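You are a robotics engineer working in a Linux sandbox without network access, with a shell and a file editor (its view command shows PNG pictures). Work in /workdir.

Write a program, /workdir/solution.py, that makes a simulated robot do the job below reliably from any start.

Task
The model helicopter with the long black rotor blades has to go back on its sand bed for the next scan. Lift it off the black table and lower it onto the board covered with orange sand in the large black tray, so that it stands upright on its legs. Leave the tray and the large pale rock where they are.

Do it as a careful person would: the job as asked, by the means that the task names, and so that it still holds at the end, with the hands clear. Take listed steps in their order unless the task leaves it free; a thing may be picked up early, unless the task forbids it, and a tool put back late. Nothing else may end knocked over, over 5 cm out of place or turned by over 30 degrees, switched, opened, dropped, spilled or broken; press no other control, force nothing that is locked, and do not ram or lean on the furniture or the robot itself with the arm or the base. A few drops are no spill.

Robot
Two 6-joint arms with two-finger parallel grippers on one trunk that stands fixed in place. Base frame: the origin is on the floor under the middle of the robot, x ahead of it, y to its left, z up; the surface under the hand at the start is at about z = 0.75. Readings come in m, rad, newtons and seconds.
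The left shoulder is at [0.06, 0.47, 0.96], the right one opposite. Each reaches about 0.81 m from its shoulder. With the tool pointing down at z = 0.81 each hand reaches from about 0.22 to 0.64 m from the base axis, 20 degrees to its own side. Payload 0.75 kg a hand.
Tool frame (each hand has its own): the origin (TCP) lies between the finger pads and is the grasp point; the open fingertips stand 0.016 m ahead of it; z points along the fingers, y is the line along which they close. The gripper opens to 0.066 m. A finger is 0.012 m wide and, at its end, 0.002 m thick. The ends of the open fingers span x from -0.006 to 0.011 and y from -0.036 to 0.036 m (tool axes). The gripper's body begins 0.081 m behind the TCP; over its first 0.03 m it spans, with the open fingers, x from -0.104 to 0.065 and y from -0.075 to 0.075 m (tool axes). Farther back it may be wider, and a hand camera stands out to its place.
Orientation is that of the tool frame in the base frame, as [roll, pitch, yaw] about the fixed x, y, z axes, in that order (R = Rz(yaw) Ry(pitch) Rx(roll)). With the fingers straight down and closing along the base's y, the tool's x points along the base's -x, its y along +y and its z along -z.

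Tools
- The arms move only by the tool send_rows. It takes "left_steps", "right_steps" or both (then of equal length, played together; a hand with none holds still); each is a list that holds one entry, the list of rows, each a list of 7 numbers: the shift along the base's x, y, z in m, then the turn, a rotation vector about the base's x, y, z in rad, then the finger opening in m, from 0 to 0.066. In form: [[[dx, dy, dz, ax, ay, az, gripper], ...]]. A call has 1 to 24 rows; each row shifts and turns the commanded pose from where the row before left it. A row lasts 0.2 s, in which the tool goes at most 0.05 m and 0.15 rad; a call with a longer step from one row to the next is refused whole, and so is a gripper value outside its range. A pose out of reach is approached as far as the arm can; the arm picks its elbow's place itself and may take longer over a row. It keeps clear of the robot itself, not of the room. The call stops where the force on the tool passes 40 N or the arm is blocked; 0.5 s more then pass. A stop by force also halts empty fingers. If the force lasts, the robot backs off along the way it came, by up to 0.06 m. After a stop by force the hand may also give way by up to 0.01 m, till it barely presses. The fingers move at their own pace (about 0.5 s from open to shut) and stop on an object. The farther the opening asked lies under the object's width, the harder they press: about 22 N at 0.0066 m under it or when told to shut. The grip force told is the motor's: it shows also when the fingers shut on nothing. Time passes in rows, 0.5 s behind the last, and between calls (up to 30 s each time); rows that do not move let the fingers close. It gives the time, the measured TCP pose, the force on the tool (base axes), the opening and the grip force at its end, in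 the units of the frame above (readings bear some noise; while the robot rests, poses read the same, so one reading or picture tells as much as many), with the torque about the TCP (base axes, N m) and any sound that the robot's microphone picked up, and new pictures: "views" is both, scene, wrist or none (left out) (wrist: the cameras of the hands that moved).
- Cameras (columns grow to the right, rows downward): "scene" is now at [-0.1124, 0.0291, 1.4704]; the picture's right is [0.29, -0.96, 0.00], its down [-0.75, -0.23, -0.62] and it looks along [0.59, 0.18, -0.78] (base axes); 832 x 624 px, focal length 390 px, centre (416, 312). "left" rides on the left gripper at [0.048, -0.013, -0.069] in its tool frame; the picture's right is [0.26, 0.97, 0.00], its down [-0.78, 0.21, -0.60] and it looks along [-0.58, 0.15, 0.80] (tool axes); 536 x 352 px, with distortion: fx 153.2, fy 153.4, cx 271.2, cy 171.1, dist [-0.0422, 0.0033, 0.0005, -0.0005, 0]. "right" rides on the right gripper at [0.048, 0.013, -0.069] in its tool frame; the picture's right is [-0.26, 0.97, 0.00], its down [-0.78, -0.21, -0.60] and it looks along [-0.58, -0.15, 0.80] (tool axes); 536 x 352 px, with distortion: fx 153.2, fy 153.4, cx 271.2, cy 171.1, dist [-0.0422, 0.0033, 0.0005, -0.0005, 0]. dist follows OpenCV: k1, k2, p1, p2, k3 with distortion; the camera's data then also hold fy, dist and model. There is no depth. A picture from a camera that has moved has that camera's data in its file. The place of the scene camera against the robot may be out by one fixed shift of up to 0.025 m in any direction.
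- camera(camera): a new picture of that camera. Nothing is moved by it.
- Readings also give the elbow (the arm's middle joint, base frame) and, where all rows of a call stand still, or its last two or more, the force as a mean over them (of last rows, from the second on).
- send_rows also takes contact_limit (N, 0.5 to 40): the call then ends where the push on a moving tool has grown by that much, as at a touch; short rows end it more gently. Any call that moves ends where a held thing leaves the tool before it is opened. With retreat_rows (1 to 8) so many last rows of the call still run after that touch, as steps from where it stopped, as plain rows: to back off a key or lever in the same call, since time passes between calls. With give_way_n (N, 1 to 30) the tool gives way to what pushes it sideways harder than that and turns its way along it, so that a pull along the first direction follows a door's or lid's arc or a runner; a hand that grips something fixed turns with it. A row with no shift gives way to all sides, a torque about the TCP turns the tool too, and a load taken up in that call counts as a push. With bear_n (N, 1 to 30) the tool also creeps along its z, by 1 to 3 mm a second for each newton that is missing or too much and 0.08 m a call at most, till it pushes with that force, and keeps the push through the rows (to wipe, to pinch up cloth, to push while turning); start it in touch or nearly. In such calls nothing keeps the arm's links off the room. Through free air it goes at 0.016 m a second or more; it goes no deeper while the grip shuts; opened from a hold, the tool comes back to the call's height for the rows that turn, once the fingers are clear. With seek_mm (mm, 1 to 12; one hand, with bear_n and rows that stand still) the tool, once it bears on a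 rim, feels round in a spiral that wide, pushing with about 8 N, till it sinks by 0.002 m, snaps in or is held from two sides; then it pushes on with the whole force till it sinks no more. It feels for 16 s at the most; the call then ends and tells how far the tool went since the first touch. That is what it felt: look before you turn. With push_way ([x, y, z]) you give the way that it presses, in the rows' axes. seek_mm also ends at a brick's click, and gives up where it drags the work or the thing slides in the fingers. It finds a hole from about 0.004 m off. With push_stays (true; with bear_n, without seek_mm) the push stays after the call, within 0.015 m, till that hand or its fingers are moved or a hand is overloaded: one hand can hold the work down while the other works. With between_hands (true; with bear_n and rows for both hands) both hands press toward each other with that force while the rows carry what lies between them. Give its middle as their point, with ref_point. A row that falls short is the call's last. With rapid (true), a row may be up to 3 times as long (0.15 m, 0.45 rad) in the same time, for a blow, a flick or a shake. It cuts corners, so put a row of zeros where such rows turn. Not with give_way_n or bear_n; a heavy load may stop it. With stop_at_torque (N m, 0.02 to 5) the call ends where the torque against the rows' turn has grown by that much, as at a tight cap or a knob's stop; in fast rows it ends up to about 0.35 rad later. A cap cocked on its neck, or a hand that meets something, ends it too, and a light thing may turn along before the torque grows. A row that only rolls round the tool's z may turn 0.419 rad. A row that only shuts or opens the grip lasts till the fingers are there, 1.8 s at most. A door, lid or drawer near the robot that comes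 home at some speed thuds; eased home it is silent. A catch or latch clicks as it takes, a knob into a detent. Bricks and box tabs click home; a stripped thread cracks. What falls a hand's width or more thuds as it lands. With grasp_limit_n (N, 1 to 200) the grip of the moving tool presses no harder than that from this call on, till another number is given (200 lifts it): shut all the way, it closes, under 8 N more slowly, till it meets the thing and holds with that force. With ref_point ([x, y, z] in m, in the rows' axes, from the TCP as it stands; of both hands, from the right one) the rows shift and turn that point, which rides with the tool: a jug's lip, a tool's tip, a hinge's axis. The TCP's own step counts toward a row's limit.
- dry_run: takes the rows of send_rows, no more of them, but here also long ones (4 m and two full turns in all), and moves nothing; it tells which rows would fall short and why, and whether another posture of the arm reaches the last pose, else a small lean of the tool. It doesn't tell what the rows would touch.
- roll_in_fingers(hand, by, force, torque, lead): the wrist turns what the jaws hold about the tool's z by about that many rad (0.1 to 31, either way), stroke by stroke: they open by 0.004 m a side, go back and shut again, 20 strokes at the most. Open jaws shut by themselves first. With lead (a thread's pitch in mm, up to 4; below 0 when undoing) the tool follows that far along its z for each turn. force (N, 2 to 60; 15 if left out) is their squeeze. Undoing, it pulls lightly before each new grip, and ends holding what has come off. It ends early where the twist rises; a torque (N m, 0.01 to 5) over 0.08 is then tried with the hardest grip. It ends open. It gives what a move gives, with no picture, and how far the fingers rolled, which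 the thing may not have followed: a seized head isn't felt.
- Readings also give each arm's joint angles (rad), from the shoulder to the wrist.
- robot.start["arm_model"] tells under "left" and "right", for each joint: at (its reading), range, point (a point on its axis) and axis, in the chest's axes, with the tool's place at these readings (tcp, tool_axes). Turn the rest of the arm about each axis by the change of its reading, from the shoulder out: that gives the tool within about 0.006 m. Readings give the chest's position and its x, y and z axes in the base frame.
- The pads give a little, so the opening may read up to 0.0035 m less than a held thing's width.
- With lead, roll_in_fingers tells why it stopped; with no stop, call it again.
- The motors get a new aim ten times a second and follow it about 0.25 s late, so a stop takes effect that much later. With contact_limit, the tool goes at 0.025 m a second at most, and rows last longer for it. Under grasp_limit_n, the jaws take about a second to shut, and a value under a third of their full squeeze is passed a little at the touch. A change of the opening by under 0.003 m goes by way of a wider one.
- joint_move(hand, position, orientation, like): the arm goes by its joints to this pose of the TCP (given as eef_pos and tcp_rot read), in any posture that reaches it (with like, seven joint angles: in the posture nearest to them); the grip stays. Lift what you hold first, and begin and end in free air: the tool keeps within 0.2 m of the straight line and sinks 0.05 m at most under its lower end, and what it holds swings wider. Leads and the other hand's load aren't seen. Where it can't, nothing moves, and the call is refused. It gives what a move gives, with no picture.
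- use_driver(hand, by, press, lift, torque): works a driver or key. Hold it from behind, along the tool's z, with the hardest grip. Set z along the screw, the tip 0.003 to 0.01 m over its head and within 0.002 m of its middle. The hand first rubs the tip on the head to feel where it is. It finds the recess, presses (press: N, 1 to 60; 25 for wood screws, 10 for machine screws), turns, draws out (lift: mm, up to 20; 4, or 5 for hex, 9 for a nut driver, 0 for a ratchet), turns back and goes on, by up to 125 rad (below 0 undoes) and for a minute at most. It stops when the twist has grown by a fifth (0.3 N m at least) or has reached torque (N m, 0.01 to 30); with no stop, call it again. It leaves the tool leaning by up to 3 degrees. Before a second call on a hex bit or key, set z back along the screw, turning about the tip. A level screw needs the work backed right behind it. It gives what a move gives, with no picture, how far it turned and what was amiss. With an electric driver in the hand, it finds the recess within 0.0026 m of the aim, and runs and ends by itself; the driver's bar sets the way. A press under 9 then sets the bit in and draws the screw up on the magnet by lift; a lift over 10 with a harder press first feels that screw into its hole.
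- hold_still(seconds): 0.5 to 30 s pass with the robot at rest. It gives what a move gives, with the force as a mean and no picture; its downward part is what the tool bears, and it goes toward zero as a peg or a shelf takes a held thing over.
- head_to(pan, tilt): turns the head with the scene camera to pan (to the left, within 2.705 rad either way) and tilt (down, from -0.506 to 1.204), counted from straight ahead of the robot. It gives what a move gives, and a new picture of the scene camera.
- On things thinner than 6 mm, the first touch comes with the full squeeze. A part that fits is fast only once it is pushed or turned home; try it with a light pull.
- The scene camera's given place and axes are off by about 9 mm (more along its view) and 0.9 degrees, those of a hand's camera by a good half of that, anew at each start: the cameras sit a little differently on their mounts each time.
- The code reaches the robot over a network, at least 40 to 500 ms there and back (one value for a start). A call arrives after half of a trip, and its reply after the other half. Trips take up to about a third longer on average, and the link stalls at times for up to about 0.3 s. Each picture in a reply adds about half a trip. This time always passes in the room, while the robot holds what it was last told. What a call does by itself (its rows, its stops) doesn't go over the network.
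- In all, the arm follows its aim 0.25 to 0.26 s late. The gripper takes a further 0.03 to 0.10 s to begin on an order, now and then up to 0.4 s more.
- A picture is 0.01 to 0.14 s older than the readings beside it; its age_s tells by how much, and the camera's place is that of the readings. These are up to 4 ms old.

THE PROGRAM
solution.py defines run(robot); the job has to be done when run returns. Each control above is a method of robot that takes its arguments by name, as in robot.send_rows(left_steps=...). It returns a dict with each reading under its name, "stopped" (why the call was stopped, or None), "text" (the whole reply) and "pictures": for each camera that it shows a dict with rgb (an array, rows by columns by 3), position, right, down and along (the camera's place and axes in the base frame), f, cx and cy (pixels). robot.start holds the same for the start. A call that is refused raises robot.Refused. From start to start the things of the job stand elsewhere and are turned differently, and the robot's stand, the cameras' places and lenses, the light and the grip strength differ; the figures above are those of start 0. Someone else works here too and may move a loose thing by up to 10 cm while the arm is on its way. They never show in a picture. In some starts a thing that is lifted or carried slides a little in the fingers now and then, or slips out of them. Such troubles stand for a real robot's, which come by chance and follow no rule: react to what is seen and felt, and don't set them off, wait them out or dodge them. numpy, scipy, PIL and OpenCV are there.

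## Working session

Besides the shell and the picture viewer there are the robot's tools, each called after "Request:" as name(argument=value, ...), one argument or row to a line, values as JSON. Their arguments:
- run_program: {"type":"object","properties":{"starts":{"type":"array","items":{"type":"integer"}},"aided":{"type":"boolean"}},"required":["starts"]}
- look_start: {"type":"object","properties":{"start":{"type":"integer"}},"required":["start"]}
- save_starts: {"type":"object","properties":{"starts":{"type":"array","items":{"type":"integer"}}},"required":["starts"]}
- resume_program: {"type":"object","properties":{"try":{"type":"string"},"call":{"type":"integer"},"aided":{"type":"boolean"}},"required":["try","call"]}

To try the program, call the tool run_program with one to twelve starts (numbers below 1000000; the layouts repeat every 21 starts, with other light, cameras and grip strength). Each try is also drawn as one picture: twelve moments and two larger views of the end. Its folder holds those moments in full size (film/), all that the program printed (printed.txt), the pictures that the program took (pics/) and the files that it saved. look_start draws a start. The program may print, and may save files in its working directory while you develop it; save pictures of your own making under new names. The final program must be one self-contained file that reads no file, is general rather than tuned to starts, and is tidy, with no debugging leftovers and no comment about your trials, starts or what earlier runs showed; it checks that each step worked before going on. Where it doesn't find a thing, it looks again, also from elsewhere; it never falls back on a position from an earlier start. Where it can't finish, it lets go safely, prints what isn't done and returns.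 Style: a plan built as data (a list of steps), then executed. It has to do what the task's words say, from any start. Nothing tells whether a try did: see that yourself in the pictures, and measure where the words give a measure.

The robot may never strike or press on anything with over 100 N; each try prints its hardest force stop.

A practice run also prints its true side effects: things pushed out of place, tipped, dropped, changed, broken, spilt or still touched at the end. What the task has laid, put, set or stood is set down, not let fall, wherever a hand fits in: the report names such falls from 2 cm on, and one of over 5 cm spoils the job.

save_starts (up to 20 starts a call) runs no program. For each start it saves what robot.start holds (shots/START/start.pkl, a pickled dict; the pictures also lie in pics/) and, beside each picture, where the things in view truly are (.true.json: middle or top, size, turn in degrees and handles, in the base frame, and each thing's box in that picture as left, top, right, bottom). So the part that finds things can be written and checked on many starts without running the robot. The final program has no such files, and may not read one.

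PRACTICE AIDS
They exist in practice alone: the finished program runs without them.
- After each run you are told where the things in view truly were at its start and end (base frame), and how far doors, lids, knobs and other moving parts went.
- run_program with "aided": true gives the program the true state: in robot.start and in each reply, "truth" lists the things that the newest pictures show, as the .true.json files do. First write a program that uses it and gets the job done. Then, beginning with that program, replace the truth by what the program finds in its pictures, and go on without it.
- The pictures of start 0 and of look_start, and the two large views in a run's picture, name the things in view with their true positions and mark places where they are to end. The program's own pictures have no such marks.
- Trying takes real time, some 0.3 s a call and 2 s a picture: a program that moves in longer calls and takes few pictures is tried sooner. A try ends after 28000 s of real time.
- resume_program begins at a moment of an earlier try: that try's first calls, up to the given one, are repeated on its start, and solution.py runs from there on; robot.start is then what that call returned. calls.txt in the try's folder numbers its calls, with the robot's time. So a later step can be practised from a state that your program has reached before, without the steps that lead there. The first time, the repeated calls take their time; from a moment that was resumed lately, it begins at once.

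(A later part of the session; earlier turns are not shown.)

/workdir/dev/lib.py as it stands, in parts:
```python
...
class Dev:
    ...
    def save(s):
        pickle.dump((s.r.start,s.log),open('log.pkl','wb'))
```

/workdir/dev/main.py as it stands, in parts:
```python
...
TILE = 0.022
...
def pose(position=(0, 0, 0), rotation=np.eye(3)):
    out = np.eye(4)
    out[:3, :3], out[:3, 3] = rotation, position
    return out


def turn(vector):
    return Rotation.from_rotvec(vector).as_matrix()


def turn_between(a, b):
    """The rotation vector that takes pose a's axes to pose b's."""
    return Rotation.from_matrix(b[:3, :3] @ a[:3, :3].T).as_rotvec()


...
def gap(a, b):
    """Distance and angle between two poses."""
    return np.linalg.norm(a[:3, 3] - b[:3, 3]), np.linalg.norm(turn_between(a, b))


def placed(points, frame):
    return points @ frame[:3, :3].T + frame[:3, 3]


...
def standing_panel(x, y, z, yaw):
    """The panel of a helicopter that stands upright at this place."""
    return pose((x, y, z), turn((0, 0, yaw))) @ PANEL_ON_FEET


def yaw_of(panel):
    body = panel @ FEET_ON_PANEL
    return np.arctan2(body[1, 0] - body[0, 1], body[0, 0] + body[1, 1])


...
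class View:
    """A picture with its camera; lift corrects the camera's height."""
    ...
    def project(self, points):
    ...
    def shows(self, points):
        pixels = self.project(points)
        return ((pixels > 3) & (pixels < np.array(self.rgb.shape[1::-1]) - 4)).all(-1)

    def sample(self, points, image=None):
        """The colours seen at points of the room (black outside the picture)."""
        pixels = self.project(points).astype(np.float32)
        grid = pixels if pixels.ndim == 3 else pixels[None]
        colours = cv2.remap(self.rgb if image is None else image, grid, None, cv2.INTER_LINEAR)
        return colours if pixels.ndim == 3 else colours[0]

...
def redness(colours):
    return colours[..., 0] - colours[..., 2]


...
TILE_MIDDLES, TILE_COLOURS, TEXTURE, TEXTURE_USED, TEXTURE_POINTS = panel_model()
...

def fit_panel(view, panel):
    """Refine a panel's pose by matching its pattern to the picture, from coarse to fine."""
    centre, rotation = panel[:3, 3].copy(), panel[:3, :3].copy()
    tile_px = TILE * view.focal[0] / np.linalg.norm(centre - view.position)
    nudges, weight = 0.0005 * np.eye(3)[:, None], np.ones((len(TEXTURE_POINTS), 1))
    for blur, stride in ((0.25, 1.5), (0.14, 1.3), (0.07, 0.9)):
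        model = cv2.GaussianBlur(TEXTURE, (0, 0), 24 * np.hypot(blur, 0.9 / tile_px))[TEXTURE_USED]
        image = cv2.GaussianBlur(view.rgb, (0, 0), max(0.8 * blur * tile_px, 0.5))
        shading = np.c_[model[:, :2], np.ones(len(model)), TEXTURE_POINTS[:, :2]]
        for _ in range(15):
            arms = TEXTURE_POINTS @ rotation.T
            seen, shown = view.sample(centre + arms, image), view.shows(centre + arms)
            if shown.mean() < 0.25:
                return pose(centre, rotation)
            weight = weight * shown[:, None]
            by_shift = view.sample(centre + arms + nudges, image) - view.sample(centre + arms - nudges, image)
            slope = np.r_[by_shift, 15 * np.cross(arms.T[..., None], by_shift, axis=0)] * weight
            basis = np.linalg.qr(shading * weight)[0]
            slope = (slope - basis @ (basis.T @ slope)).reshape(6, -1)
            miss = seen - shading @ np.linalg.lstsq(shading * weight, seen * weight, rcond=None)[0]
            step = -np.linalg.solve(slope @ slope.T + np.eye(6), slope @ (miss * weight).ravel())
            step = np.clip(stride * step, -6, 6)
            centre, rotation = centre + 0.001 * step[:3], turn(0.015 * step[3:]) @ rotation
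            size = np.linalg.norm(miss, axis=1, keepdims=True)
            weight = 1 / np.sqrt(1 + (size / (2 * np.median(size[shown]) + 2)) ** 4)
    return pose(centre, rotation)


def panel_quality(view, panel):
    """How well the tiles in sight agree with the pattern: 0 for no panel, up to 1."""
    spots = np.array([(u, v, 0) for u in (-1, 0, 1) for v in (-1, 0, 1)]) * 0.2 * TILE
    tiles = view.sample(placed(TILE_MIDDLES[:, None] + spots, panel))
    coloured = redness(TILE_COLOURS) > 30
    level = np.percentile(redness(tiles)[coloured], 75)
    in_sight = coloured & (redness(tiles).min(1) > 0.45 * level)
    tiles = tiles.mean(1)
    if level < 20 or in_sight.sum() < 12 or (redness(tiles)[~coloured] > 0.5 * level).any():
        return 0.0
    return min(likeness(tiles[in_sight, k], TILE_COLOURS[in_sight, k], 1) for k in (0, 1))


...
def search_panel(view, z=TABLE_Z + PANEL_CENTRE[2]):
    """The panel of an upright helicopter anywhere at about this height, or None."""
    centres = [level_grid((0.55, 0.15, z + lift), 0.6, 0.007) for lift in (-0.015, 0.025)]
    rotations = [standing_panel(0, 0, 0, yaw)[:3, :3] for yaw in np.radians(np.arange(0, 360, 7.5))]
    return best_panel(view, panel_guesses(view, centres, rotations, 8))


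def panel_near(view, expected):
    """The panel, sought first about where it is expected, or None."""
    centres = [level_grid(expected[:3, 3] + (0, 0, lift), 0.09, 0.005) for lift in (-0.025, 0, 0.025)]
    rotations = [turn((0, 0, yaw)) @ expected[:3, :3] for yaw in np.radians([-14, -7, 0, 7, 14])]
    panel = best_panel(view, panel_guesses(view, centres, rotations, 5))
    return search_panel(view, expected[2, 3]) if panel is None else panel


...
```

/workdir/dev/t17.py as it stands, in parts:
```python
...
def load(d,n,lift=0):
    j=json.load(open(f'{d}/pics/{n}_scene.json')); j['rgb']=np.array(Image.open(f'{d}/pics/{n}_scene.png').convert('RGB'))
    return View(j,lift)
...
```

```bash
cd /workdir; cat > dev/t18.py <<'E'
import sys,pickle,glob; sys.path.insert(0,'dev')
from main import *
out=[]
for d in sorted(glob.glob('runs/00[789]_*')+glob.glob('runs/010_*')+glob.glob('runs/017_*')):
    st,log=pickle.load(open(d+'/log.pkl','rb'))
    off=None
    for i,(n,names,kw,r) in enumerate(log,1):
        p=r.get('pictures',{}).get('scene')
        h=[t for t in r.get('truth',[]) if t['name']=='model helicopter']
        if p is None or not h: continue
        h=h[0]; P=standing_panel(*h['centre'][:2],h['centre'][2]-0.119,np.radians(h['yaw']))
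        if names[0]=='find_helicopter' and off is None:
            v=View({**p,'rgb':cv2.imdecode(p['rgb'],1)}); f=panel_near(v,P); off=f[:3,3]-P[:3,3]
        if off is not None and names[0] in('sink','pinch','lift','carry','aim','check_landing'):
            if d.startswith('runs/017') and i>22: continue
            out.append((d,i,names[0],p,pose(off)@P))
pickle.dump(out,open('dev/held.pkl','wb')); print(len(out))
E
python dev/t18.py
cat > dev/t19.py <<'E'
import sys,pickle,importlib; sys.path.insert(0,'dev')
import numpy as np, cv2
cv2.setNumThreads(1)
M=importlib.import_module(sys.argv[1])
from multiprocessing import Pool
data=pickle.load(open('dev/held.pkl','rb'))
def one(k):
    d,i,name,p,P=data[k]; rng=np.random.default_rng(k)
    v=M.View({**p,'rgb':cv2.imdecode(p['rgb'],1)})
    e=M.pose(P[:3,3]+rng.normal(0,0.006,3),M.turn(rng.normal(0,0.04,3))@P[:3,:3])
    f=M.panel_near(v,e)
    if f is None: return (np.nan,)*4
    ray=P[:3,3]-v.position; ray/=np.linalg.norm(ray); dd=f[:3,3]-P[:3,3]
    return 1e3*dd@ray,1e3*np.linalg.norm(dd-ray*(dd@ray)),np.degrees(np.linalg.norm(M.turn_between(P,f))),M.panel_quality(v,f)
with Pool(2) as pl: R=np.array(pl.map(one,range(len(data))),float)
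np.save(f'dev/res_{sys.argv[1]}.npy',R)
names=np.array([x[2] for x in data])
for n in ('sink','pinch','lift','carry','aim','check_landing'):
    r=R[names==n]; ok=~np.isnan(r[:,0]); r=r[ok]
    print(f'{n:14s} n {len(ok)} none {(~ok).sum()} depth pct',np.percentile(r[:,0],[0,10,50,90,100]).round(0),'across',np.percentile(r[:,1],[50,90,100]).round(0),'ang',np.percentile(r[:,2],[50,90,100]).round(1),'q',np.percentile(r[:,3],[0,10,50]).round(2))
E
export OMP_NUM_THREADS=1 OPENBLAS_NUM_THREADS=1; time python dev/t19.py main
```

```text
278
sink           n 31 none 0 depth pct [-4. -1.  0.  1.  1.] across [ 0.  0. 13.] ang [0.8 1.3 1.5] q [0.94 0.96 0.97]
pinch          n 31 none 0 depth pct [ -2.  -0.   3.  48. 106.] across [ 0.  2. 14.] ang [0.9 3.1 7.1] q [0.57 0.62 0.73]
lift           n 32 none 0 depth pct [-21.  -0.   3.   8.  64.] across [ 4. 10. 13.] ang [1.6 3.1 9.9] q [0.64 0.82 0.94]
carry          n 92 none 0 depth pct [-10.  -4.   1.   6.  46.] across [ 8. 14. 16.] ang [1.3 2.6 3.1] q [0.66 0.8  0.96]
aim            n 64 none 0 depth pct [-11.  -7.  -3.   4.  58.] across [12. 14. 17.] ang [0.8 1.4 2.8] q [0.68 0.85 0.96]
check_landing  n 28 none 0 depth pct [-12.  -7.  -4.   1.   3.] across [12. 14. 15.] ang [0.7 1.  1.4] q [0.7  0.89 0.96]
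real	2m8.984s
user	3m43.420s
sys	0m3.048s
```

```bash
cd /workdir; cat > dev/t20.py <<'E'
import sys,pickle; sys.path.insert(0,'dev')
import numpy as np, cv2, importlib
from PIL import Image
M=importlib.import_module(sys.argv[1])
data=pickle.load(open('dev/held.pkl','rb')); R=np.load(f'dev/res_{sys.argv[1]}.npy')
crops=[]
for k in np.argsort(-np.nan_to_num(abs(R[:,0]),nan=999))[:16]:
    d,i,name,p,P=data[k]; print(k,d,i,name,R[k].round(2))
    v=M.View({**p,'rgb':cv2.imdecode(p['rgb'],1)})
    c=v.project(P[:3,3]).astype(int); im=v.rgb.astype(np.uint8)[c[1]-35:c[1]+35,c[0]-45:c[0]+45]; im=cv2.resize(im,None,fx=4,fy=4,interpolation=cv2.INTER_CUBIC)
    cv2.putText(im,f'{k} {name} {R[k,0]:.0f}',(3,15),0,0.5,(255,255,0))
    crops.append(im)
Image.fromarray(np.vstack([np.hstack(crops[i:i+4]) for i in range(0,16,4)])).save('pics/t20.png')
E
python dev/t20.py main
```

```text
214 runs/010_start319 17 pinch [105.63   1.09   7.07   0.67]
271 runs/017_start4 16 pinch [74.81  1.35  3.08  0.86]
20 runs/007_start4 17 pinch [69.62  1.53  3.57  0.83]
21 runs/007_start4 20 lift [63.76  3.45  3.71  0.94]
133 runs/008_start19 130 aim [57.68 12.84  2.79  0.73]
117 runs/008_start19 66 pinch [48.13 13.54  4.02  0.8 ]
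216 runs/010_start319 22 carry [46.15  1.79  3.01  0.95]
272 runs/017_start4 19 lift [30.72  2.85  1.36  0.95]
273 runs/017_start4 21 carry [28.72  3.7   0.99  0.96]
215 runs/010_start319 20 lift [-21.     7.43   9.92   0.77]
217 runs/010_start319 24 carry [20.3   4.89  1.44  0.96]
22 runs/007_start4 22 carry [15.6   3.4   1.17  0.97]
81 runs/008_start11 44 check_landing [-12.06   5.93   0.83   0.7 ]
80 runs/008_start11 33 aim [-11.03   6.11   1.42   0.68]
23 runs/007_start4 24 carry [10.07  6.71  0.89  0.97]
76 runs/008_start11 26 carry [10.    1.24  2.07  0.67]
```

View /workdir/pics/t20.png

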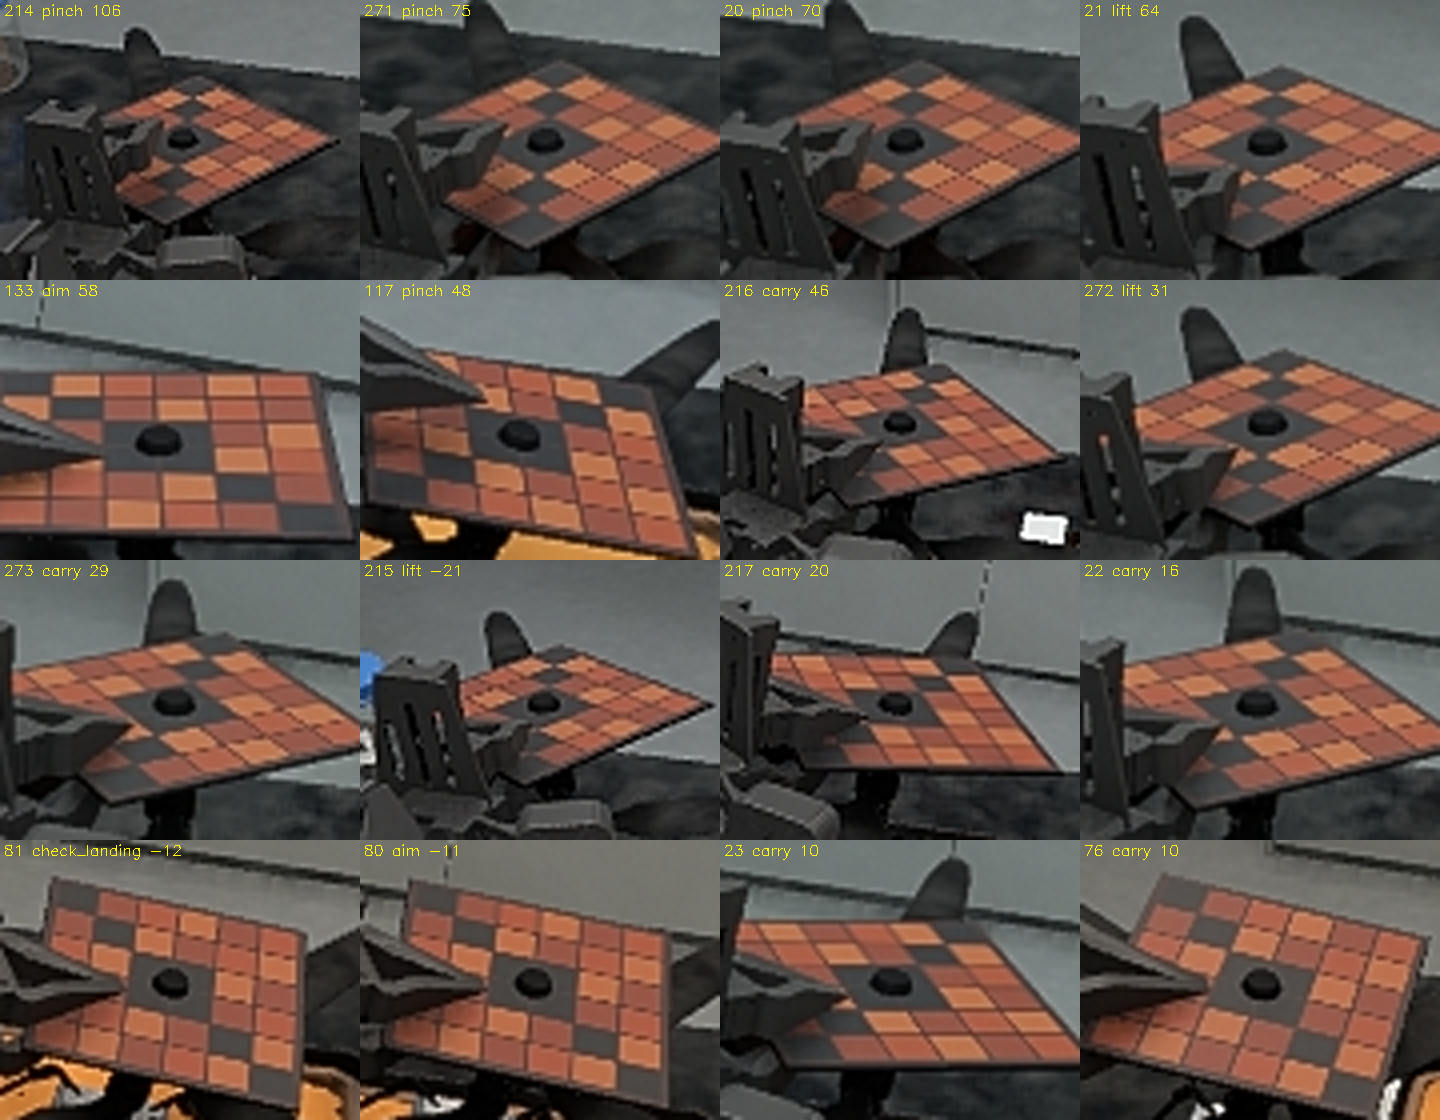

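```bash
cd /workdir; cat > dev/t21.py <<'E'
import sys,pickle,importlib; sys.path.insert(0,'dev')
import numpy as np, cv2
cv2.setNumThreads(1)
from main import *
from multiprocessing import Pool
data=pickle.load(open('dev/held.pkl','rb'))
def fit(view, panel, damp=(0,0,0), colour=0, iters=(15,15,15), strides=(1.5,1.3,0.9), scale=2, trace=False):
    centre, rotation = panel[:3, 3].copy(), panel[:3, :3].copy()
    tile_px = TILE * view.focal[0] / np.linalg.norm(centre - view.position)
    ray=np.r_[(centre-view.position)/np.linalg.norm(centre-view.position),0,0,0]
    nudges, weight = 0.0005 * np.eye(3)[:, None], np.ones((len(TEXTURE_POINTS), 1))
    for blur, stride, dm, it in zip((0.25,0.14,0.07),strides,damp,iters):
        model = cv2.GaussianBlur(TEXTURE, (0, 0), 24 * np.hypot(blur, 0.9 / tile_px))[TEXTURE_USED]
        image = cv2.GaussianBlur(view.rgb, (0, 0), max(0.8 * blur * tile_px, 0.5))
        shading = np.c_[model[:, :2], np.ones(len(model)), TEXTURE_POINTS[:, :2]]
        for k in range(it):
            arms = TEXTURE_POINTS @ rotation.T
            seen, shown = view.sample(centre + arms, image), view.shows(centre + arms)
            if shown.mean() < 0.25:
                return pose(centre, rotation)
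            if colour:
                level=np.percentile(redness(seen),80)/np.percentile(redness(model),80)
                shown=shown&(redness(seen)>level*(colour*redness(model)-8))
            weight = weight * shown[:, None]
            by_shift = view.sample(centre + arms + nudges, image) - view.sample(centre + arms - nudges, image)
            slope = np.r_[by_shift, 15 * np.cross(arms.T[..., None], by_shift, axis=0)] * weight
            basis = np.linalg.qr(shading * weight)[0]
            slope = (slope - basis @ (basis.T @ slope)).reshape(6, -1)
            miss = seen - shading @ np.linalg.lstsq(shading * weight, seen * weight, rcond=None)[0]
            step = -np.linalg.solve(slope @ slope.T + np.eye(6)+dm*np.outer(ray,ray), slope @ (miss * weight).ravel())
            step = np.clip(stride * step, -6, 6)
            centre, rotation = centre + 0.001 * step[:3], turn(0.015 * step[3:]) @ rotation
            size = np.linalg.norm(miss, axis=1, keepdims=True)
            weight = 1 / np.sqrt(1 + (size / (scale * np.median(size[shown]) + 2)) ** 4)
        if trace: print('   level',blur,(1e3*(centre-panel[:3,3])@ray[:3]).round(1),np.median(size).round(1))
    return pose(centre, rotation)
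V={'base':{}, 'damp1':dict(damp=(1e6,0,0)),'damp2':dict(damp=(1e6,1e6,0)),'col.5':dict(colour=0.5),'col.7':dict(colour=0.7),'col.5d':dict(colour=0.5,damp=(1e6,0,0)),'long':dict(iters=(15,30,40))}
ks=[214,271,20,21,133,117,216,272,273,215,217,22,81,80,23,76]+list(range(1,278,12))
def one(k):
    d,i,name,p,P=data[k]; rng=np.random.default_rng(k)
    v=View({**p,'rgb':cv2.imdecode(p['rgb'],1)})
    ray=P[:3,3]-v.position; ray/=np.linalg.norm(ray); out=[]
    for dep in (-0.04,0,0.04):
        e=pose(P[:3,3]+dep*ray+rng.normal(0,0.002,3),turn(rng.normal(0,0.04,3))@P[:3,:3])
        if name not in('sink','pinch'):
            e[:3,3]=fit(v,pose(P[:3,3],P[:3,:3]),damp=(1e6,)*3)[:3,3]+dep*ray+rng.normal(0,0.002,3)
        out.append([1e3*(fit(v,e,**kw)[:3,3]-P[:3,3])@ray for kw in V.values()])
    return out
if __name__=='__main__':
    with Pool(2) as pl: R=np.array(pl.map(one,ks))
    np.set_printoptions(precision=0,suppress=True,linewidth=220)
    print(list(V))
    for k,r in list(zip(ks,R))[:16]: print(k,*r.T)
    print('p50/p90/max',np.percentile(abs(R).reshape(-1,len(V)),[50,90,100],axis=0))
E
export OMP_NUM_THREADS=1 OPENBLAS_NUM_THREADS=1; time python dev/t21.py
```

```text
['base', 'damp1', 'damp2', 'col.5', 'col.7', 'col.5d', 'long']
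214 [ 49.  98. 130.] [ 4. 13. 80.] [-33.  -9.  48.] [17. 19. 19.] [15. 19. 21.] [-4.  9. 18.] [112. 117. 133.]
271 [ 62.  84. 102.] [-4. 32. 52.] [-34.  11.  34.] [ 9. 10. 10.] [ 8. 12. 10.] [2. 5. 8.] [57. 64. 69.]
20 [94. 87. 97.] [24. 25. 46.] [-3.  8. 37.] [15. 19. 18.] [17. 14. 19.] [ 6. 11. 14.] [88. 84. 95.]
21 [-37. -39.  51.] [-44. -22.  35.] [-51. -17.  30.] [22. 30. 37.] [20. 20. 21.] [ 9. 12. 14.] [-73. -52.  18.]
133 [59. -5. -5.] [-5. -5. -4.] [-15.  -4.  30.] [-5. -5. -5.] [-5. -4. -5.] [-5. -5. -5.] [77. -5. -6.]
117 [16. 23. 61.] [10.  5.  4.] [-9. -0. 21.] [ 1.  1. 46.] [ 2.  3. 45.] [-0. -2.  2.] [-1. -0.  2.]
216 [39. 31. 26.] [10.  8. 18.] [-28.  -0.  30.] [16. 20. 21.] [16. 18. 16.] [ 5.  7. 15.] [8. 4. 5.]
272 [28. 40. 33.] [ 8.  8. 15.] [-21.   0.  31.] [18. 21. 15.] [ 9. 30. 14.] [ 2.  6. 13.] [10.  7.  5.]
273 [83. 20. 33.] [7. 7. 9.] [-14.   3.  24.] [12. 12. 12.] [9. 8. 7.] [6. 7. 9.] [166.   4.   4.]
215 [  2. -12.  80.] [-46. -15.  46.] [-48. -11.  35.] [32. 29. 41.] [24. 24. 31.] [ 3. 10. 22.] [ 29. -25.  81.]
217 [23. 20. 22.] [ 9.  9. 15.] [-14.   3.  27.] [18. 20. 23.] [13. 14. 17.] [ 9. 11. 13.] [ 9. 13. 10.]
22 [ 15. 106.  19.] [ 8. 10. 11.] [-9.  4. 24.] [14. 13. 15.] [10. 13. 11.] [ 7.  8. 11.] [  6. 131.   9.]
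81 [-13. -13. -13.] [-13. -14. -12.] [-22. -10.  26.] [-12. -14. -13.] [-12. -14. -14.] [-12. -14. -11.] [-14. -14. -14.]
80 [-11. -11. -11.] [-11. -11. -11.] [-26.  -9.  32.] [-11. -10. -11.] [-11. -11. -11.] [-12. -11. -10.] [-12. -12. -12.]
23 [11. 13. 10.] [6. 5. 6.] [-10.  -0.  21.] [7. 7. 8.] [5. 5. 6.] [5. 5. 6.] [5. 4. 2.]
76 [37.  1.  1.] [-0.  1.  2.] [-18.  -0.  33.] [-0.  1.  2.] [-1.  1.  2.] [-0.  1.  2.] [-1.  1.  1.]
p50/p90/max [[  5.   5.  13.   5.   5.   4.   4.]
 [ 60.  15.  30.  20.  17.  11.  70.]
 [130.  80.  51.  46.  45.  22. 166.]]
real	3m13.657s
user	6m15.821s
sys	0m4.669s
```

```bash
cd /workdir; python - <<'E'
s=open('dev/t21.py').read()
s=s.replace("level=np.percentile(redness(seen),80)/np.percentile(redness(model),80)","level=np.percentile(redness(seen),90)/np.percentile(redness(model),90)")
a=s.index("V={"); b=s.index("\n",a)
s=s[:a]+"D=(1e6,0,0)\nV={'c5d':dict(colour=0.5,damp=D),'c7d':dict(colour=0.7,damp=D),'c5d it':dict(colour=0.5,damp=D,iters=(8,15,25)),'c5d st':dict(colour=0.5,damp=D,strides=(1.5,1.6,1.4)),'c6d st':dict(colour=0.6,damp=D,strides=(1.5,1.8,1.8))}"+s[b:]
open('dev/t21.py','w').write(s)
E
export OMP_NUM_THREADS=1 OPENBLAS_NUM_THREADS=1; time python dev/t21.py
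```

```text
['c5d', 'c7d', 'c5d it', 'c5d st', 'c6d st']
214 [-3.  8. 18.] [-5.  9. 19.] [-1.  7. 16.] [-1.  3. 16.] [-16.  -2.  12.]
271 [2. 5. 8.] [1. 4. 7.] [-0.  1.  4.] [1. 5. 4.] [-4.  1.  1.]
20 [ 6. 10. 14.] [ 6. 10. 14.] [ 8.  9. 11.] [ 4.  8. 10.] [-5. -7.  0.]
21 [ 9. 12. 13.] [ 9. 12. 13.] [ 9. 11. 12.] [17. 13. 10.] [7. 3. 9.]
133 [-5. -5. -5.] [-5. -5. -4.] [-5. -5. -5.] [-5. -6. -5.] [-6. -4. -4.]
117 [ 1. -1.  3.] [-0.  0.  3.] [-1. -1. 12.] [-3. -4. -3.] [-5. -4. -4.]
216 [ 5.  8. 16.] [ 3.  6. 13.] [1. 3. 9.] [5. 5. 9.] [6. 6. 3.]
272 [ 3.  6. 13.] [ 4.  6. 10.] [ 6.  3. 10.] [9. 7. 9.] [ 3. 11.  6.]
273 [6. 7. 8.] [5. 6. 7.] [4. 4. 4.] [5. 3. 4.] [0. 1. 1.]
215 [ 3.  9. 22.] [ 1.  9. 21.] [ 5.  9. 20.] [ 8. 11. 19.] [ 5. 15. 22.]
217 [ 8. 11. 14.] [ 9. 10. 12.] [ 7.  8. 12.] [ 9.  8. 10.] [9. 6. 7.]
22 [ 8.  8. 12.] [ 7.  8. 11.] [7. 6. 9.] [7. 7. 9.] [5. 2. 0.]
81 [-14. -13. -11.] [-13. -13. -12.] [-12. -14. -12.] [-13. -13. -12.] [-11. -11. -11.]
80 [-12. -12. -10.] [-12. -11. -10.] [-12. -11. -11.] [-12. -12. -12.] [-11. -12. -12.]
23 [5. 5. 6.] [5. 5. 5.] [5. 5. 4.] [4. 4. 4.] [3. 2. 3.]
76 [-0.  1.  2.] [-1.  0.  1.] [-1.  1.  1.] [-0.  1.  1.] [-1. -1. -2.]
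p50/p90/max [[ 4.  4.  4.  4.  3.]
 [12. 11. 11. 10.  9.]
 [22. 21. 20. 19. 22.]]
real	1m56.172s
user	3m41.645s
sys	0m3.640s
```

```bash
cd /workdir; cp dev/main.py dev/main_v2.py; python - <<'E'
s=open('dev/main.py').read()
old=s[s.index('def fit_panel'):s.index('def panel_quality')]
new='''def fit_panel(view, panel):
    """Refine a panel's pose by matching its pattern to the picture, from coarse to fine.

    Grey where a tile has colour is something in front of it and does not count.
    The coarsest match cannot tell the distance and leaves it as it is.
    """
    centre, rotation = panel[:3, 3].copy(), panel[:3, :3].copy()
    distance = np.linalg.norm(centre - view.position)
    tile_px, ray = TILE * view.focal[0] / distance, np.r_[(centre - view.position) / distance, 0, 0, 0]
    nudges, weight = 0.0005 * np.eye(3)[:, None], np.ones((len(TEXTURE_POINTS), 1))
    for blur, stride, stiffness in ((0.25, 1.5, 1e6), (0.14, 1.6, 0), (0.07, 1.4, 0)):
        model = cv2.GaussianBlur(TEXTURE, (0, 0), 24 * np.hypot(blur, 0.9 / tile_px))[TEXTURE_USED]
        image = cv2.GaussianBlur(view.rgb, (0, 0), max(0.8 * blur * tile_px, 0.5))
        shading = np.c_[model[:, :2], np.ones(len(model)), TEXTURE_POINTS[:, :2]]
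        least = (0.5 * redness(model) - 8) / np.percentile(redness(model), 90)
        damping = np.eye(6) + stiffness * np.outer(ray, ray)
        for _ in range(15):
            arms = TEXTURE_POINTS @ rotation.T
            seen = view.sample(centre + arms, image)
            shown = view.shows(centre + arms) & (redness(seen) > least * np.percentile(redness(seen), 90))
            if shown.mean() < 0.25:
                return pose(centre, rotation)
            weight = weight * shown[:, None]
            by_shift = view.sample(centre + arms + nudges, image) - view.sample(centre + arms - nudges, image)
            slope = np.r_[by_shift, 15 * np.cross(arms.T[..., None], by_shift, axis=0)] * weight
            basis = np.linalg.qr(shading * weight)[0]
            slope = (slope - basis @ (basis.T @ slope)).reshape(6, -1)
            miss = seen - shading @ np.linalg.lstsq(shading * weight, seen * weight, rcond=None)[0]
            step = -np.linalg.solve(slope @ slope.T + damping, slope @ (miss * weight).ravel())
            step = np.clip(stride * step, -6, 6)
            centre, rotation = centre + 0.001 * step[:3], turn(0.015 * step[3:]) @ rotation
            size = np.linalg.norm(miss, axis=1, keepdims=True)
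            weight = 1 / np.sqrt(1 + (size / (2 * np.median(size[shown]) + 2)) ** 4)
    return pose(centre, rotation)


'''
open('dev/main.py','w').write(s.replace(old,new))
E
export OMP_NUM_THREADS=1 OPENBLAS_NUM_THREADS=1; time python dev/t19.py main; python dev/t17.py runs/019_start3154 | grep '=>'
```

```text
sink           n 31 none 0 depth pct [-5. -2. -0.  0.  1.] across [ 0.  0. 13.] ang [0.8 1.3 1.5] q [0.94 0.96 0.97]
pinch          n 31 none 0 depth pct [-2. -1.  3.  7. 15.] across [ 0.  1. 13.] ang [0.8 1.3 1.8] q [0.57 0.62 0.74]
lift           n 32 none 0 depth pct [-2. -1.  2.  8. 20.] across [ 3. 10. 13.] ang [1.5 2.7 3.6] q [0.63 0.84 0.95]
carry          n 92 none 0 depth pct [-10.  -4.   1.   4.  11.] across [ 8. 14. 16.] ang [1.3 2.5 3.1] q [0.64 0.81 0.96]
aim            n 64 none 0 depth pct [-11.  -7.  -3.   2.   5.] across [12. 14. 17.] ang [0.8 1.4 1.9] q [0.68 0.87 0.96]
check_landing  n 28 none 0 depth pct [-10.  -8.  -4.   0.   3.] across [12. 14. 15.] ang [0.8 1.  1.4] q [0.7  0.89 0.96]
 => (array([ 0.003,  0.001, -0.002]), array([ 0.2, -0.1,  0.2]), np.float32(0.9591384))
 => (array([0.013, 0.005, 0.   ]), array([ 1. , -1.2,  0.8]), np.float32(0.9641119))
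 => (array([0.013, 0.005, 0.001]), array([ 1. , -1.3,  0.7]), np.float32(0.96202606))
real	1m59.626s
user	3m35.600s
sys	0m3.057s
```

```bash
cd /workdir; cat > dev/t22.py <<'E'
# old vs new fit: survey pictures and hand-camera pictures
import sys,pickle,glob; sys.path.insert(0,'dev')
import numpy as np, cv2
cv2.setNumThreads(1)
import main as N, main_v2 as O
from multiprocessing import Pool
def one(d):
    st,log=pickle.load(open(d+'/log.pkl','rb')); out=[]
    for i,(n,names,kw,r) in enumerate(log,1):
        h=[t for t in r.get('truth',[]) if t['name']=='model helicopter']
        if not h: continue
        h=h[0]; P=N.standing_panel(*h['centre'][:2],h['centre'][2]-0.119,np.radians(h['yaw']))
        for c,p in r.get('pictures',{}).items():
            rgb=cv2.imdecode(p['rgb'],1)
            if c=='scene' and names[0]=='find_helicopter':
                v=N.View({**p,'rgb':rgb}); a,b=O.search_panel(v),N.search_panel(v)
            elif c=='left':
                v=N.View({**p,'rgb':rgb[:120]}); a,b=O.panel_near(v,P),N.panel_near(v,P)
            else: continue
            if a is None or b is None: out.append((d,i,c,a is None,b is None)); continue
            out.append((d,i,c,1e3*N.gap(a,b)[0],np.degrees(N.gap(a,b)[1]),float(N.panel_quality(v,a)),float(N.panel_quality(v,b))))
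    return out
ds=sorted(glob.glob('runs/00[789]_*')+glob.glob('runs/010_*')+glob.glob('runs/017_*'))
with Pool(2) as pl: R=sum(pl.map(one,ds),[])
for c in('scene','left'):
    r=[x for x in R if x[2]==c]; print(c,len(r),[x for x in r if len(x)==5])
    r=[x for x in r if len(x)==7]; A=np.array([x[3:] for x in r]); print(np.percentile(A,[0,50,90,100],axis=0).round(2))
    for x in sorted(r,key=lambda x:-x[3])[:6]: print(x[:3],np.round(x[3:],2))
E
export OMP_NUM_THREADS=1 OPENBLAS_NUM_THREADS=1; time python dev/t22.py
```

```text
scene 48 []
[[0.01 0.   0.84 0.84]
 [0.37 0.04 0.97 0.97]
 [1.15 0.13 0.97 0.97]
 [2.07 0.22 0.97 0.97]]
('runs/010_start426', 55, 'scene') [2.07 0.2  0.97 0.97]
('runs/010_start319', 6, 'scene') [1.66 0.07 0.96 0.96]
('runs/008_start19', 54, 'scene') [1.41 0.09 0.97 0.97]
('runs/017_start4', 57, 'scene') [1.34 0.07 0.97 0.97]
('runs/010_start105', 49, 'scene') [1.3  0.08 0.97 0.97]
('runs/017_start4', 5, 'scene') [1.09 0.05 0.97 0.97]
left 72 [('runs/009_start18', 9, 'left', True, True)]
[[ 0.12  0.07  0.64  0.65]
 [ 0.43  0.51  0.94  0.94]
 [ 1.19  0.74  0.97  0.97]
 [15.58  6.38  0.97  0.97]]
('runs/017_start4', 61, 'left') [15.58  6.38  0.86  0.83]
('runs/009_start19', 11, 'left') [1.79 0.76 0.94 0.94]
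('runs/010_start319', 12, 'left') [1.65 0.26 0.93 0.94]
('runs/010_start426', 10, 'left') [1.54 0.43 0.93 0.92]
('runs/008_start19', 114, 'left') [1.45 0.74 0.9  0.9 ]
('runs/008_start19', 12, 'left') [1.3  0.38 0.94 0.94]
real	3m34.668s
user	5m11.854s
sys	0m48.391s
```

```bash
cd /workdir; cat > dev/t23.py <<'E'
import sys,pickle,glob; sys.path.insert(0,'dev')
import numpy as np, cv2
import main as N, main_v2 as O
from PIL import Image
st,log=pickle.load(open('runs/017_start4/log.pkl','rb')); ims=[]
for i in (61,63):
    n,names,kw,r=log[i-1]; p=r['pictures']['left']; h=[t for t in r['truth'] if t['name']=='model helicopter'][0]
    P=N.standing_panel(*h['centre'][:2],h['centre'][2]-0.119,np.radians(h['yaw']))
    rgb=cv2.imdecode(p['rgb'],1); v=N.View({**p,'rgb':rgb[:120]})
    im=cv2.resize(rgb[:160,150:430],None,fx=3,fy=3)
    for M,col in((O,(255,255,0)),(N,(0,255,0))):
        f=M.panel_near(v,P); print(i,M.__name__,((f[:3,3]-P[:3,3])*1e3).round(1),np.degrees(N.turn_between(P,f)).round(1),N.panel_quality(v,f),v.shows(N.placed(N.TILE_MIDDLES,f)).mean())
        u=np.array([(a,b,0) for a in range(-3,4) for b in range(-3,4)])*N.TILE
        for q in v.project(N.placed(u,f)): cv2.circle(im,tuple(((q-(150,0)+.5)*3).astype(int)),2,col,-1)
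    ims.append(im)
Image.fromarray(np.hstack(ims)).save('pics/t23.png')
data=pickle.load(open('dev/held.pkl','rb'))
for d,i,name,p,P in data:
    if name=='check_landing':
        v=N.View({**p,'rgb':cv2.imdecode(p['rgb'],1)}); f=N.panel_near(v,P)
        P0=[x[4] for x in data if x[0]==d][0]
        print(d,((f[:3,3]-P[:3,3])*1e3).round(0),np.degrees([N.yaw_of(P0),N.yaw_of(P)]).round(0))
E
python dev/t23.py
```

```text
61 main_v2 [10.4 13.8 -3.9] [-9.7  0.9 -2.6] 0.85786885 0.7222222222222222
61 main [ 6.2 27.1  3.1] [-6.8 -1.9  2.3] 0.8331313 0.7222222222222222
63 main_v2 [ 9.2 24.8  3.7] [-6.5 -2.3  2.2] 0.8805723 0.5277777777777778
63 main [ 8.8 25.5  3.8] [-6.  -2.2  2. ] 0.88423926 0.5277777777777778
runs/007_start0 [-5. 11. -7.] [-132.  -91.]
runs/007_start13 [-9. 12. -6.] [157. 180.]
runs/007_start4 [-3. 12.  1.] [-32. -89.]
runs/007_start5 [ 1. 12. -7.] [116.  90.]
runs/007_start7 [-2. 10.  4.] [-111.  176.]
runs/007_start7 [-0. 13.  4.] [-111.  180.]
runs/007_start8 [-8.  9. -3.] [122.  92.]
runs/008_start10 [-9. 11. -2.] [-84. -87.]
runs/008_start11 [-10.   6.   3.] [180. 179.]
runs/008_start12 [ 2. 12. -2.] [-179.  179.]
runs/008_start14 [-3. 10.  8.] [-19.  -1.]
runs/008_start15 [-4. 13. -2.] [132.  89.]
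runs/008_start19 [-8. 11. -6.] [-52. -87.]
runs/008_start19 [-9.  9. -4.] [-52.   3.]
runs/008_start6 [ 5. 14.  2.] [-68. -90.]
runs/008_start9 [-0. 12. -2.] [107.  93.]
runs/009_start15 [-4. 11. -1.] [132.  89.]
runs/009_start17 [-8. 10. -4.] [174. 179.]
runs/009_start18 [-1. 10.  1.] [-176. -179.]
runs/009_start19 [-8. 11. -4.] [-52. -88.]
runs/010_start105 [ 0. 13. -2.] [-132.  -91.]
runs/010_start212 [-8.  9. -1.] [-89. -88.]
runs/010_start319 [-2. 11. -0.] [-32. -89.]
runs/010_start426 [ 3. 13. -4.] [-68. -90.]
runs/010_start533 [-5. 11.  1.] [122.  86.]
runs/010_start640 [ 0. 12. -4.] [-84. -87.]
runs/010_start747 [-5. 10. -1.] [-179.  179.]
runs/010_start854 [-5. 11.  5.] [-19.  -1.]
```

View /workdir/pics/t23.png

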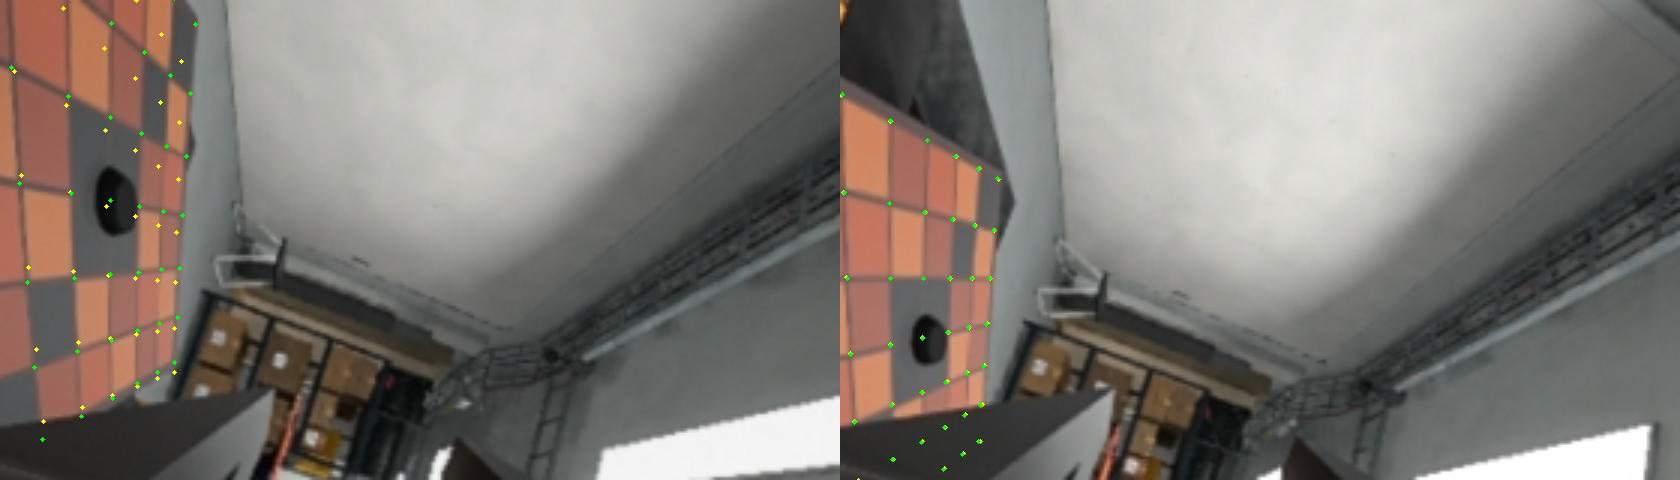

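```bash
cd /workdir; cat > dev/t24.py <<'E'
import sys,pickle,glob; sys.path.insert(0,'dev')
import numpy as np, cv2
cv2.setNumThreads(1)
import main as N
from multiprocessing import Pool
def one(d):
    st,log=pickle.load(open(d+'/log.pkl','rb')); out=[]
    for i,(n,names,kw,r) in enumerate(log,1):
        h=[t for t in r.get('truth',[]) if t['name']=='model helicopter']
        if not h: continue
        h=h[0]; P=N.standing_panel(*h['centre'][:2],h['centre'][2]-0.119,np.radians(h['yaw']))
        for c,p in r.get('pictures',{}).items():
            rgb=cv2.imdecode(p['rgb'],1)
            if c=='scene' and names[0]=='find_helicopter':
                v=N.View({**p,'rgb':rgb}); b=N.panel_near(v,P)
                ray=P[:3,3]-v.position; L=np.linalg.norm(ray); dd=b[:3,3]-P[:3,3]
                out.append([int(d.split('start')[1]),P[2,3]>0.99,*(1e3*dd),1e3*dd@ray/L,L,p['f'],*(1e3*dd@v.axes)])
    return out
ds=sorted(glob.glob('runs/00[789]_*')+glob.glob('runs/010_*'))
with Pool(2) as pl: R=np.array(sum(pl.map(one,ds),[]),float)
np.set_printoptions(precision=2,suppress=True,linewidth=200)
print(R)
for k in (0,1): print(k,R[R[:,1]==k].mean(0),R[R[:,1]==k].std(0))
E
export OMP_NUM_THREADS=1 OPENBLAS_NUM_THREADS=1; python dev/t24.py; cat shots/0/pics/000_scene.true.json | head -40
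```

```text
[[  0.     0.   -42.36  -7.65   5.91 -34.3    0.75 390.4   -0.99  28.49 -32.79]
 [ 13.     0.    -9.85 -19.59  17.85 -26.22   0.76 387.    17.21  -1.56 -22.38]
 [  4.     0.   -22.74 -25.22   9.48 -30.57   0.87 395.5   20.22  14.24 -25.13]
 [  5.     0.    -7.75  -6.22  22.57 -21.1    0.86 399.3    4.55  -8.27 -22.78]
 [  7.     0.   -25.1    5.72  -0.17 -15.58   0.89 415.3  -10.6   17.75 -15.33]
 [  7.     1.   -25.64  16.52   4.17 -24.46   0.8  415.3  -21.32  13.64 -17.52]
 [  8.     0.    -8.29 -34.26   2.43 -20.5    0.77 358.6   31.94   9.6  -11.68]
 [ 10.     0.   -25.87 -31.46  23.02 -44.59   0.82 352.8   25.67   8.61 -38.16]
 [ 11.     0.    17.05 -19.11  -4.07   8.37   0.82 388.7   22.13  -6.98  11.58]
 [ 12.     0.    -2.55   4.85  17.12 -10.85   0.8  318.5   -5.26 -10.17 -13.85]
 [ 14.     0.    -1.32 -28.66   8.17 -16.47   0.78 356.3   27.82  -0.1  -10.78]
 [ 15.     0.   -26.28 -16.18  -0.26 -25.03   0.87 429.9   10.65  21.95 -18.9 ]
 [ 15.     0.   -26.33 -16.19  -0.23 -25.09   0.87 429.9   10.65  21.96 -18.96]
 [ 19.     0.   -30.64  -5.2   17.69 -33.96   0.8  413.6   -1.05  11.63 -33.8 ]
 [ 19.     1.   -38.33   4.06  12.31 -38.5    0.82 413.6  -11.67  19.45 -33.51]
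 [ 19.     0.   -27.12 -12.82  18.55 -34.1    0.93 413.6    7.11   9.63 -33.17]
 [  6.     0.   -24.56 -15.19   2.76 -25.43   0.9  421.1    9.93  18.53 -19.99]
 [  9.     0.   -32.9  -17.29  13.33 -37.96   0.86 320.9   10.37  18.01 -33.57]
 [ 15.     0.   -26.77 -16.36   0.16 -25.71   0.87 429.9   10.7   22.06 -19.58]
 [ 15.     1.   -29.32  -5.64  -1.09 -22.16   0.82 429.9   -0.31  23.16 -18.88]
 [ 17.     0.    -7.17  -6.31  36.56 -30.45   0.79 375.     4.77 -17.88 -32.95]
 [ 17.     1.   -16.03   2.49  31.9  -31.81   0.81 375.    -5.61  -9.58 -34.02]
 [ 18.     0.     7.27   8.38 -14.41  17.11   0.79 394.5   -6.75   2.87  16.64]
 [ 18.     1.     1.36  17.5   -9.04   4.58   0.82 394.5  -16.87   2.32   9.99]
 [ 19.     0.   -30.51  -5.14  17.5  -33.72   0.8  413.6   -1.05  11.71 -33.55]
 [ 19.     1.   -38.31   3.89  12.61 -38.69   0.83 413.6  -11.45  19.32 -33.73]
 [105.     0.   -35.77   6.15   4.34 -23.94   0.75 332.6  -13.17  22.56 -25.57]
 [105.     1.   -36.08  19.     4.02 -34.31   0.83 332.6  -25.82  21.07 -23.83]
 [212.     0.   -25.86 -21.15  -1.54 -24.97   0.84 413.5   15.55  23.26 -18.31]
 [212.     1.   -33.35 -12.4   -2.84 -24.39   0.87 413.5    5.49  28.32 -21.02]
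 [319.     0.   -14.83   6.44   4.55 -11.78   0.87 323.4   -9.27   6.93 -12.16]
 [319.     1.   -18.18  19.43   4.91 -21.16   0.83 323.4  -22.68   7.21 -12.88]
 [426.     0.   -13.   -12.9   18.24 -24.7    0.9  395.2   10.05  -0.53 -23.8 ]
 [426.     1.   -10.7   -0.13  15.46 -17.42   0.84 395.2   -2.    -2.3  -18.55]
 [533.     0.    -7.12  -2.01  18.01 -17.15   0.77 313.5    0.56  -6.34 -18.4 ]
 [533.     1.   -11.86   9.69  19.   -21.74   0.81 313.5  -11.85  -5.26 -20.68]
 [640.     0.   -41.55  -6.61   0.96 -31.35   0.82 321.9   -1.78  30.96 -28.45]
 [640.     1.   -41.02   5.78  -3.08 -32.05   0.83 321.9  -13.82  31.38 -23.45]
 [747.     0.   -13.88   5.66  -9.87  -1.77   0.8  353.1   -8.31  15.89  -0.79]
 [747.     1.   -17.09  15.06 -11.07  -8.95   0.78 353.1  -18.16  17.63  -0.73]
 [854.     0.   -27.62 -22.62   6.58 -31.03   0.78 378.9   16.63  19.37 -25.81]
 [854.     1.   -32.51 -12.6   10.64 -31.04   0.85 378.9    5.83  18.78 -30.7 ]]
0 [145.43   0.   -19.05 -11.11   8.4  -22.6    0.83 379.88   7.08  10.15 -20.09] [248.67   0.    14.06  11.96  11.06  13.25   0.05  37.43  11.99  12.49  12.78]
1 [280.79   1.   -24.79   5.9    6.28 -24.44   0.83 376.71 -10.73  13.22 -19.96] [294.96   0.    12.36  10.58  11.24  11.37   0.02  39.1    9.77  12.25  12.07]
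{"time_s": 0.0, "things": [{"name": "model helicopter", "centre": [0.38, 0.312, 0.869], "size": [0.263, 0.263, 0.239], "yaw": -132.0, "tilt": 0, "foot_top_z": [0.75, 0.989], "box": [283, 226, 435, 395]}, {"name": "sandy wooden board", "top": [0.557, -0.094, 0.767], "size": [0.344, 0.47], "yaw": -91.0}, {"name": "upper rotor", "centre": [0.382, 0.301, 0.927], "moves": "turns", "axis": [-0.02, 0.14, -0.99], "pivot": [0.382, 0.301, 0.927], "now": 0.0, "shut_open": [0.0, 360.0], "box": [181, 258, 507, 294]}, {"name": "tape strip", "centre": [0.28, 0.024, 0.75], "size": [0.152, 0.038, 0.001], "yaw": -90.0, "tilt": 0, "foot_top_z": [0.75, 0.751], "box": [433, 385, 511, 423]}, {"name": "lower rotor", "centre": [0.381, 0.305, 0.897], "moves": "turns", "axis": [0.02, -0.14, 0.99], "pivot": [0.381, 0.305, 0.897], "now": -0.0, "shut_open": [0.0, 360.0], "box": [299, 196, 385, 440]}, {"name": "tape strip", "centre": [0.363, 0.117, 0.75], "size": [0.205, 0.032, 0.001], "yaw": 0.0, "tilt": 0, "foot_top_z": [0.75, 0.751], "box": [417, 321, 454, 401]}, {"name": "wooden board", "centre": [0.557, -0.094, 0.768], "size": [0.372, 0.498, 0.028], "yaw": -91.0, "tilt": 0, "foot_top_z": [0.754, 0.782], "box": [444, 228, 636, 424]}, {"name": "black tray", "centre": [0.557, -0.094, 0.772], "size": [0.386, 0.512, 0.043], "yaw": -91.0, "tilt": 0, "foot_top_z": [0.75, 0.794], "box": [440, 222, 643, 435]}, {"name": "lens flap", "centre": [0.299, -0.341, 0.9], "handles": [[0.299, -0.34, 0.936]], "moves": "turns", "axis": [0.98, 0.17, 0.0], "pivot": [0.3, -0.346, 0.853], "now": 170.0, "shut_open": [0.0, 170.0], "box": [696, 391, 733, 432]}, {"name": "zoom ring", "centre": [0.308, -0.39, 0.8], "handles": [[0.308, -0.39, 0.8]], "moves": "turns", "axis": [-0.17, 0.98, 0.0], "pivot": [0.313, -0.42, 0.8], "now":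 0.0, "shut_open": [0.0, 70.0], "box": [707, 425, 732, 463]}, {"name": "shutter button", "centre": [0.35, -0.425, 0.839], "handles": [[0.35, -0.425, 0.841]], "moves": "slides", "axis": [0.0, 0.0, -1.0], "now": -0.0, "shut_open": [0.0, 0.002], "box": [736, 412, 746, 420]}, {"name": "battery lid", "centre": [0.382, -0.43, 0.827], "handles": [[0.377, -0.4, 0.829]], "moves": "turns", "axis": [0.98, 0.17, 0.0], "pivot": [0.387, -0.46, 0.812], "now": -0.0, "shut_open": [0.0, 110.0], "box": [719, 392, 756, 413]}, {"name": "battery lid latch", "centre": [0.404, -0.419, 0.806], "handles": [[0.41, -0.421, 0.799]], "moves": "slides", "axis": [0.17, -0.98, 0.0], "now": 0.0, "shut_open": [0.0, 0.014]}, {"name": "camera", "centre": [0.326, -0.412, 0.804], "size": [0.14, 0.134, 0.108], "yaw": -170.0, "tilt": 0, "foot_top_z": [0.75, 0.858], "box": [668, 406, 794, 487]}, {"name": "camera power switch", "centre": [0.358, -0.461, 0.843], "handles": [[0.358, -0.461, 0.844]], "moves": "slides", "axis": [-0.17, 0.98, 0.0], "now": 0.0, "shut_open": [0.0, 0.01], "box": [759, 413, 769, 420]}]}
```

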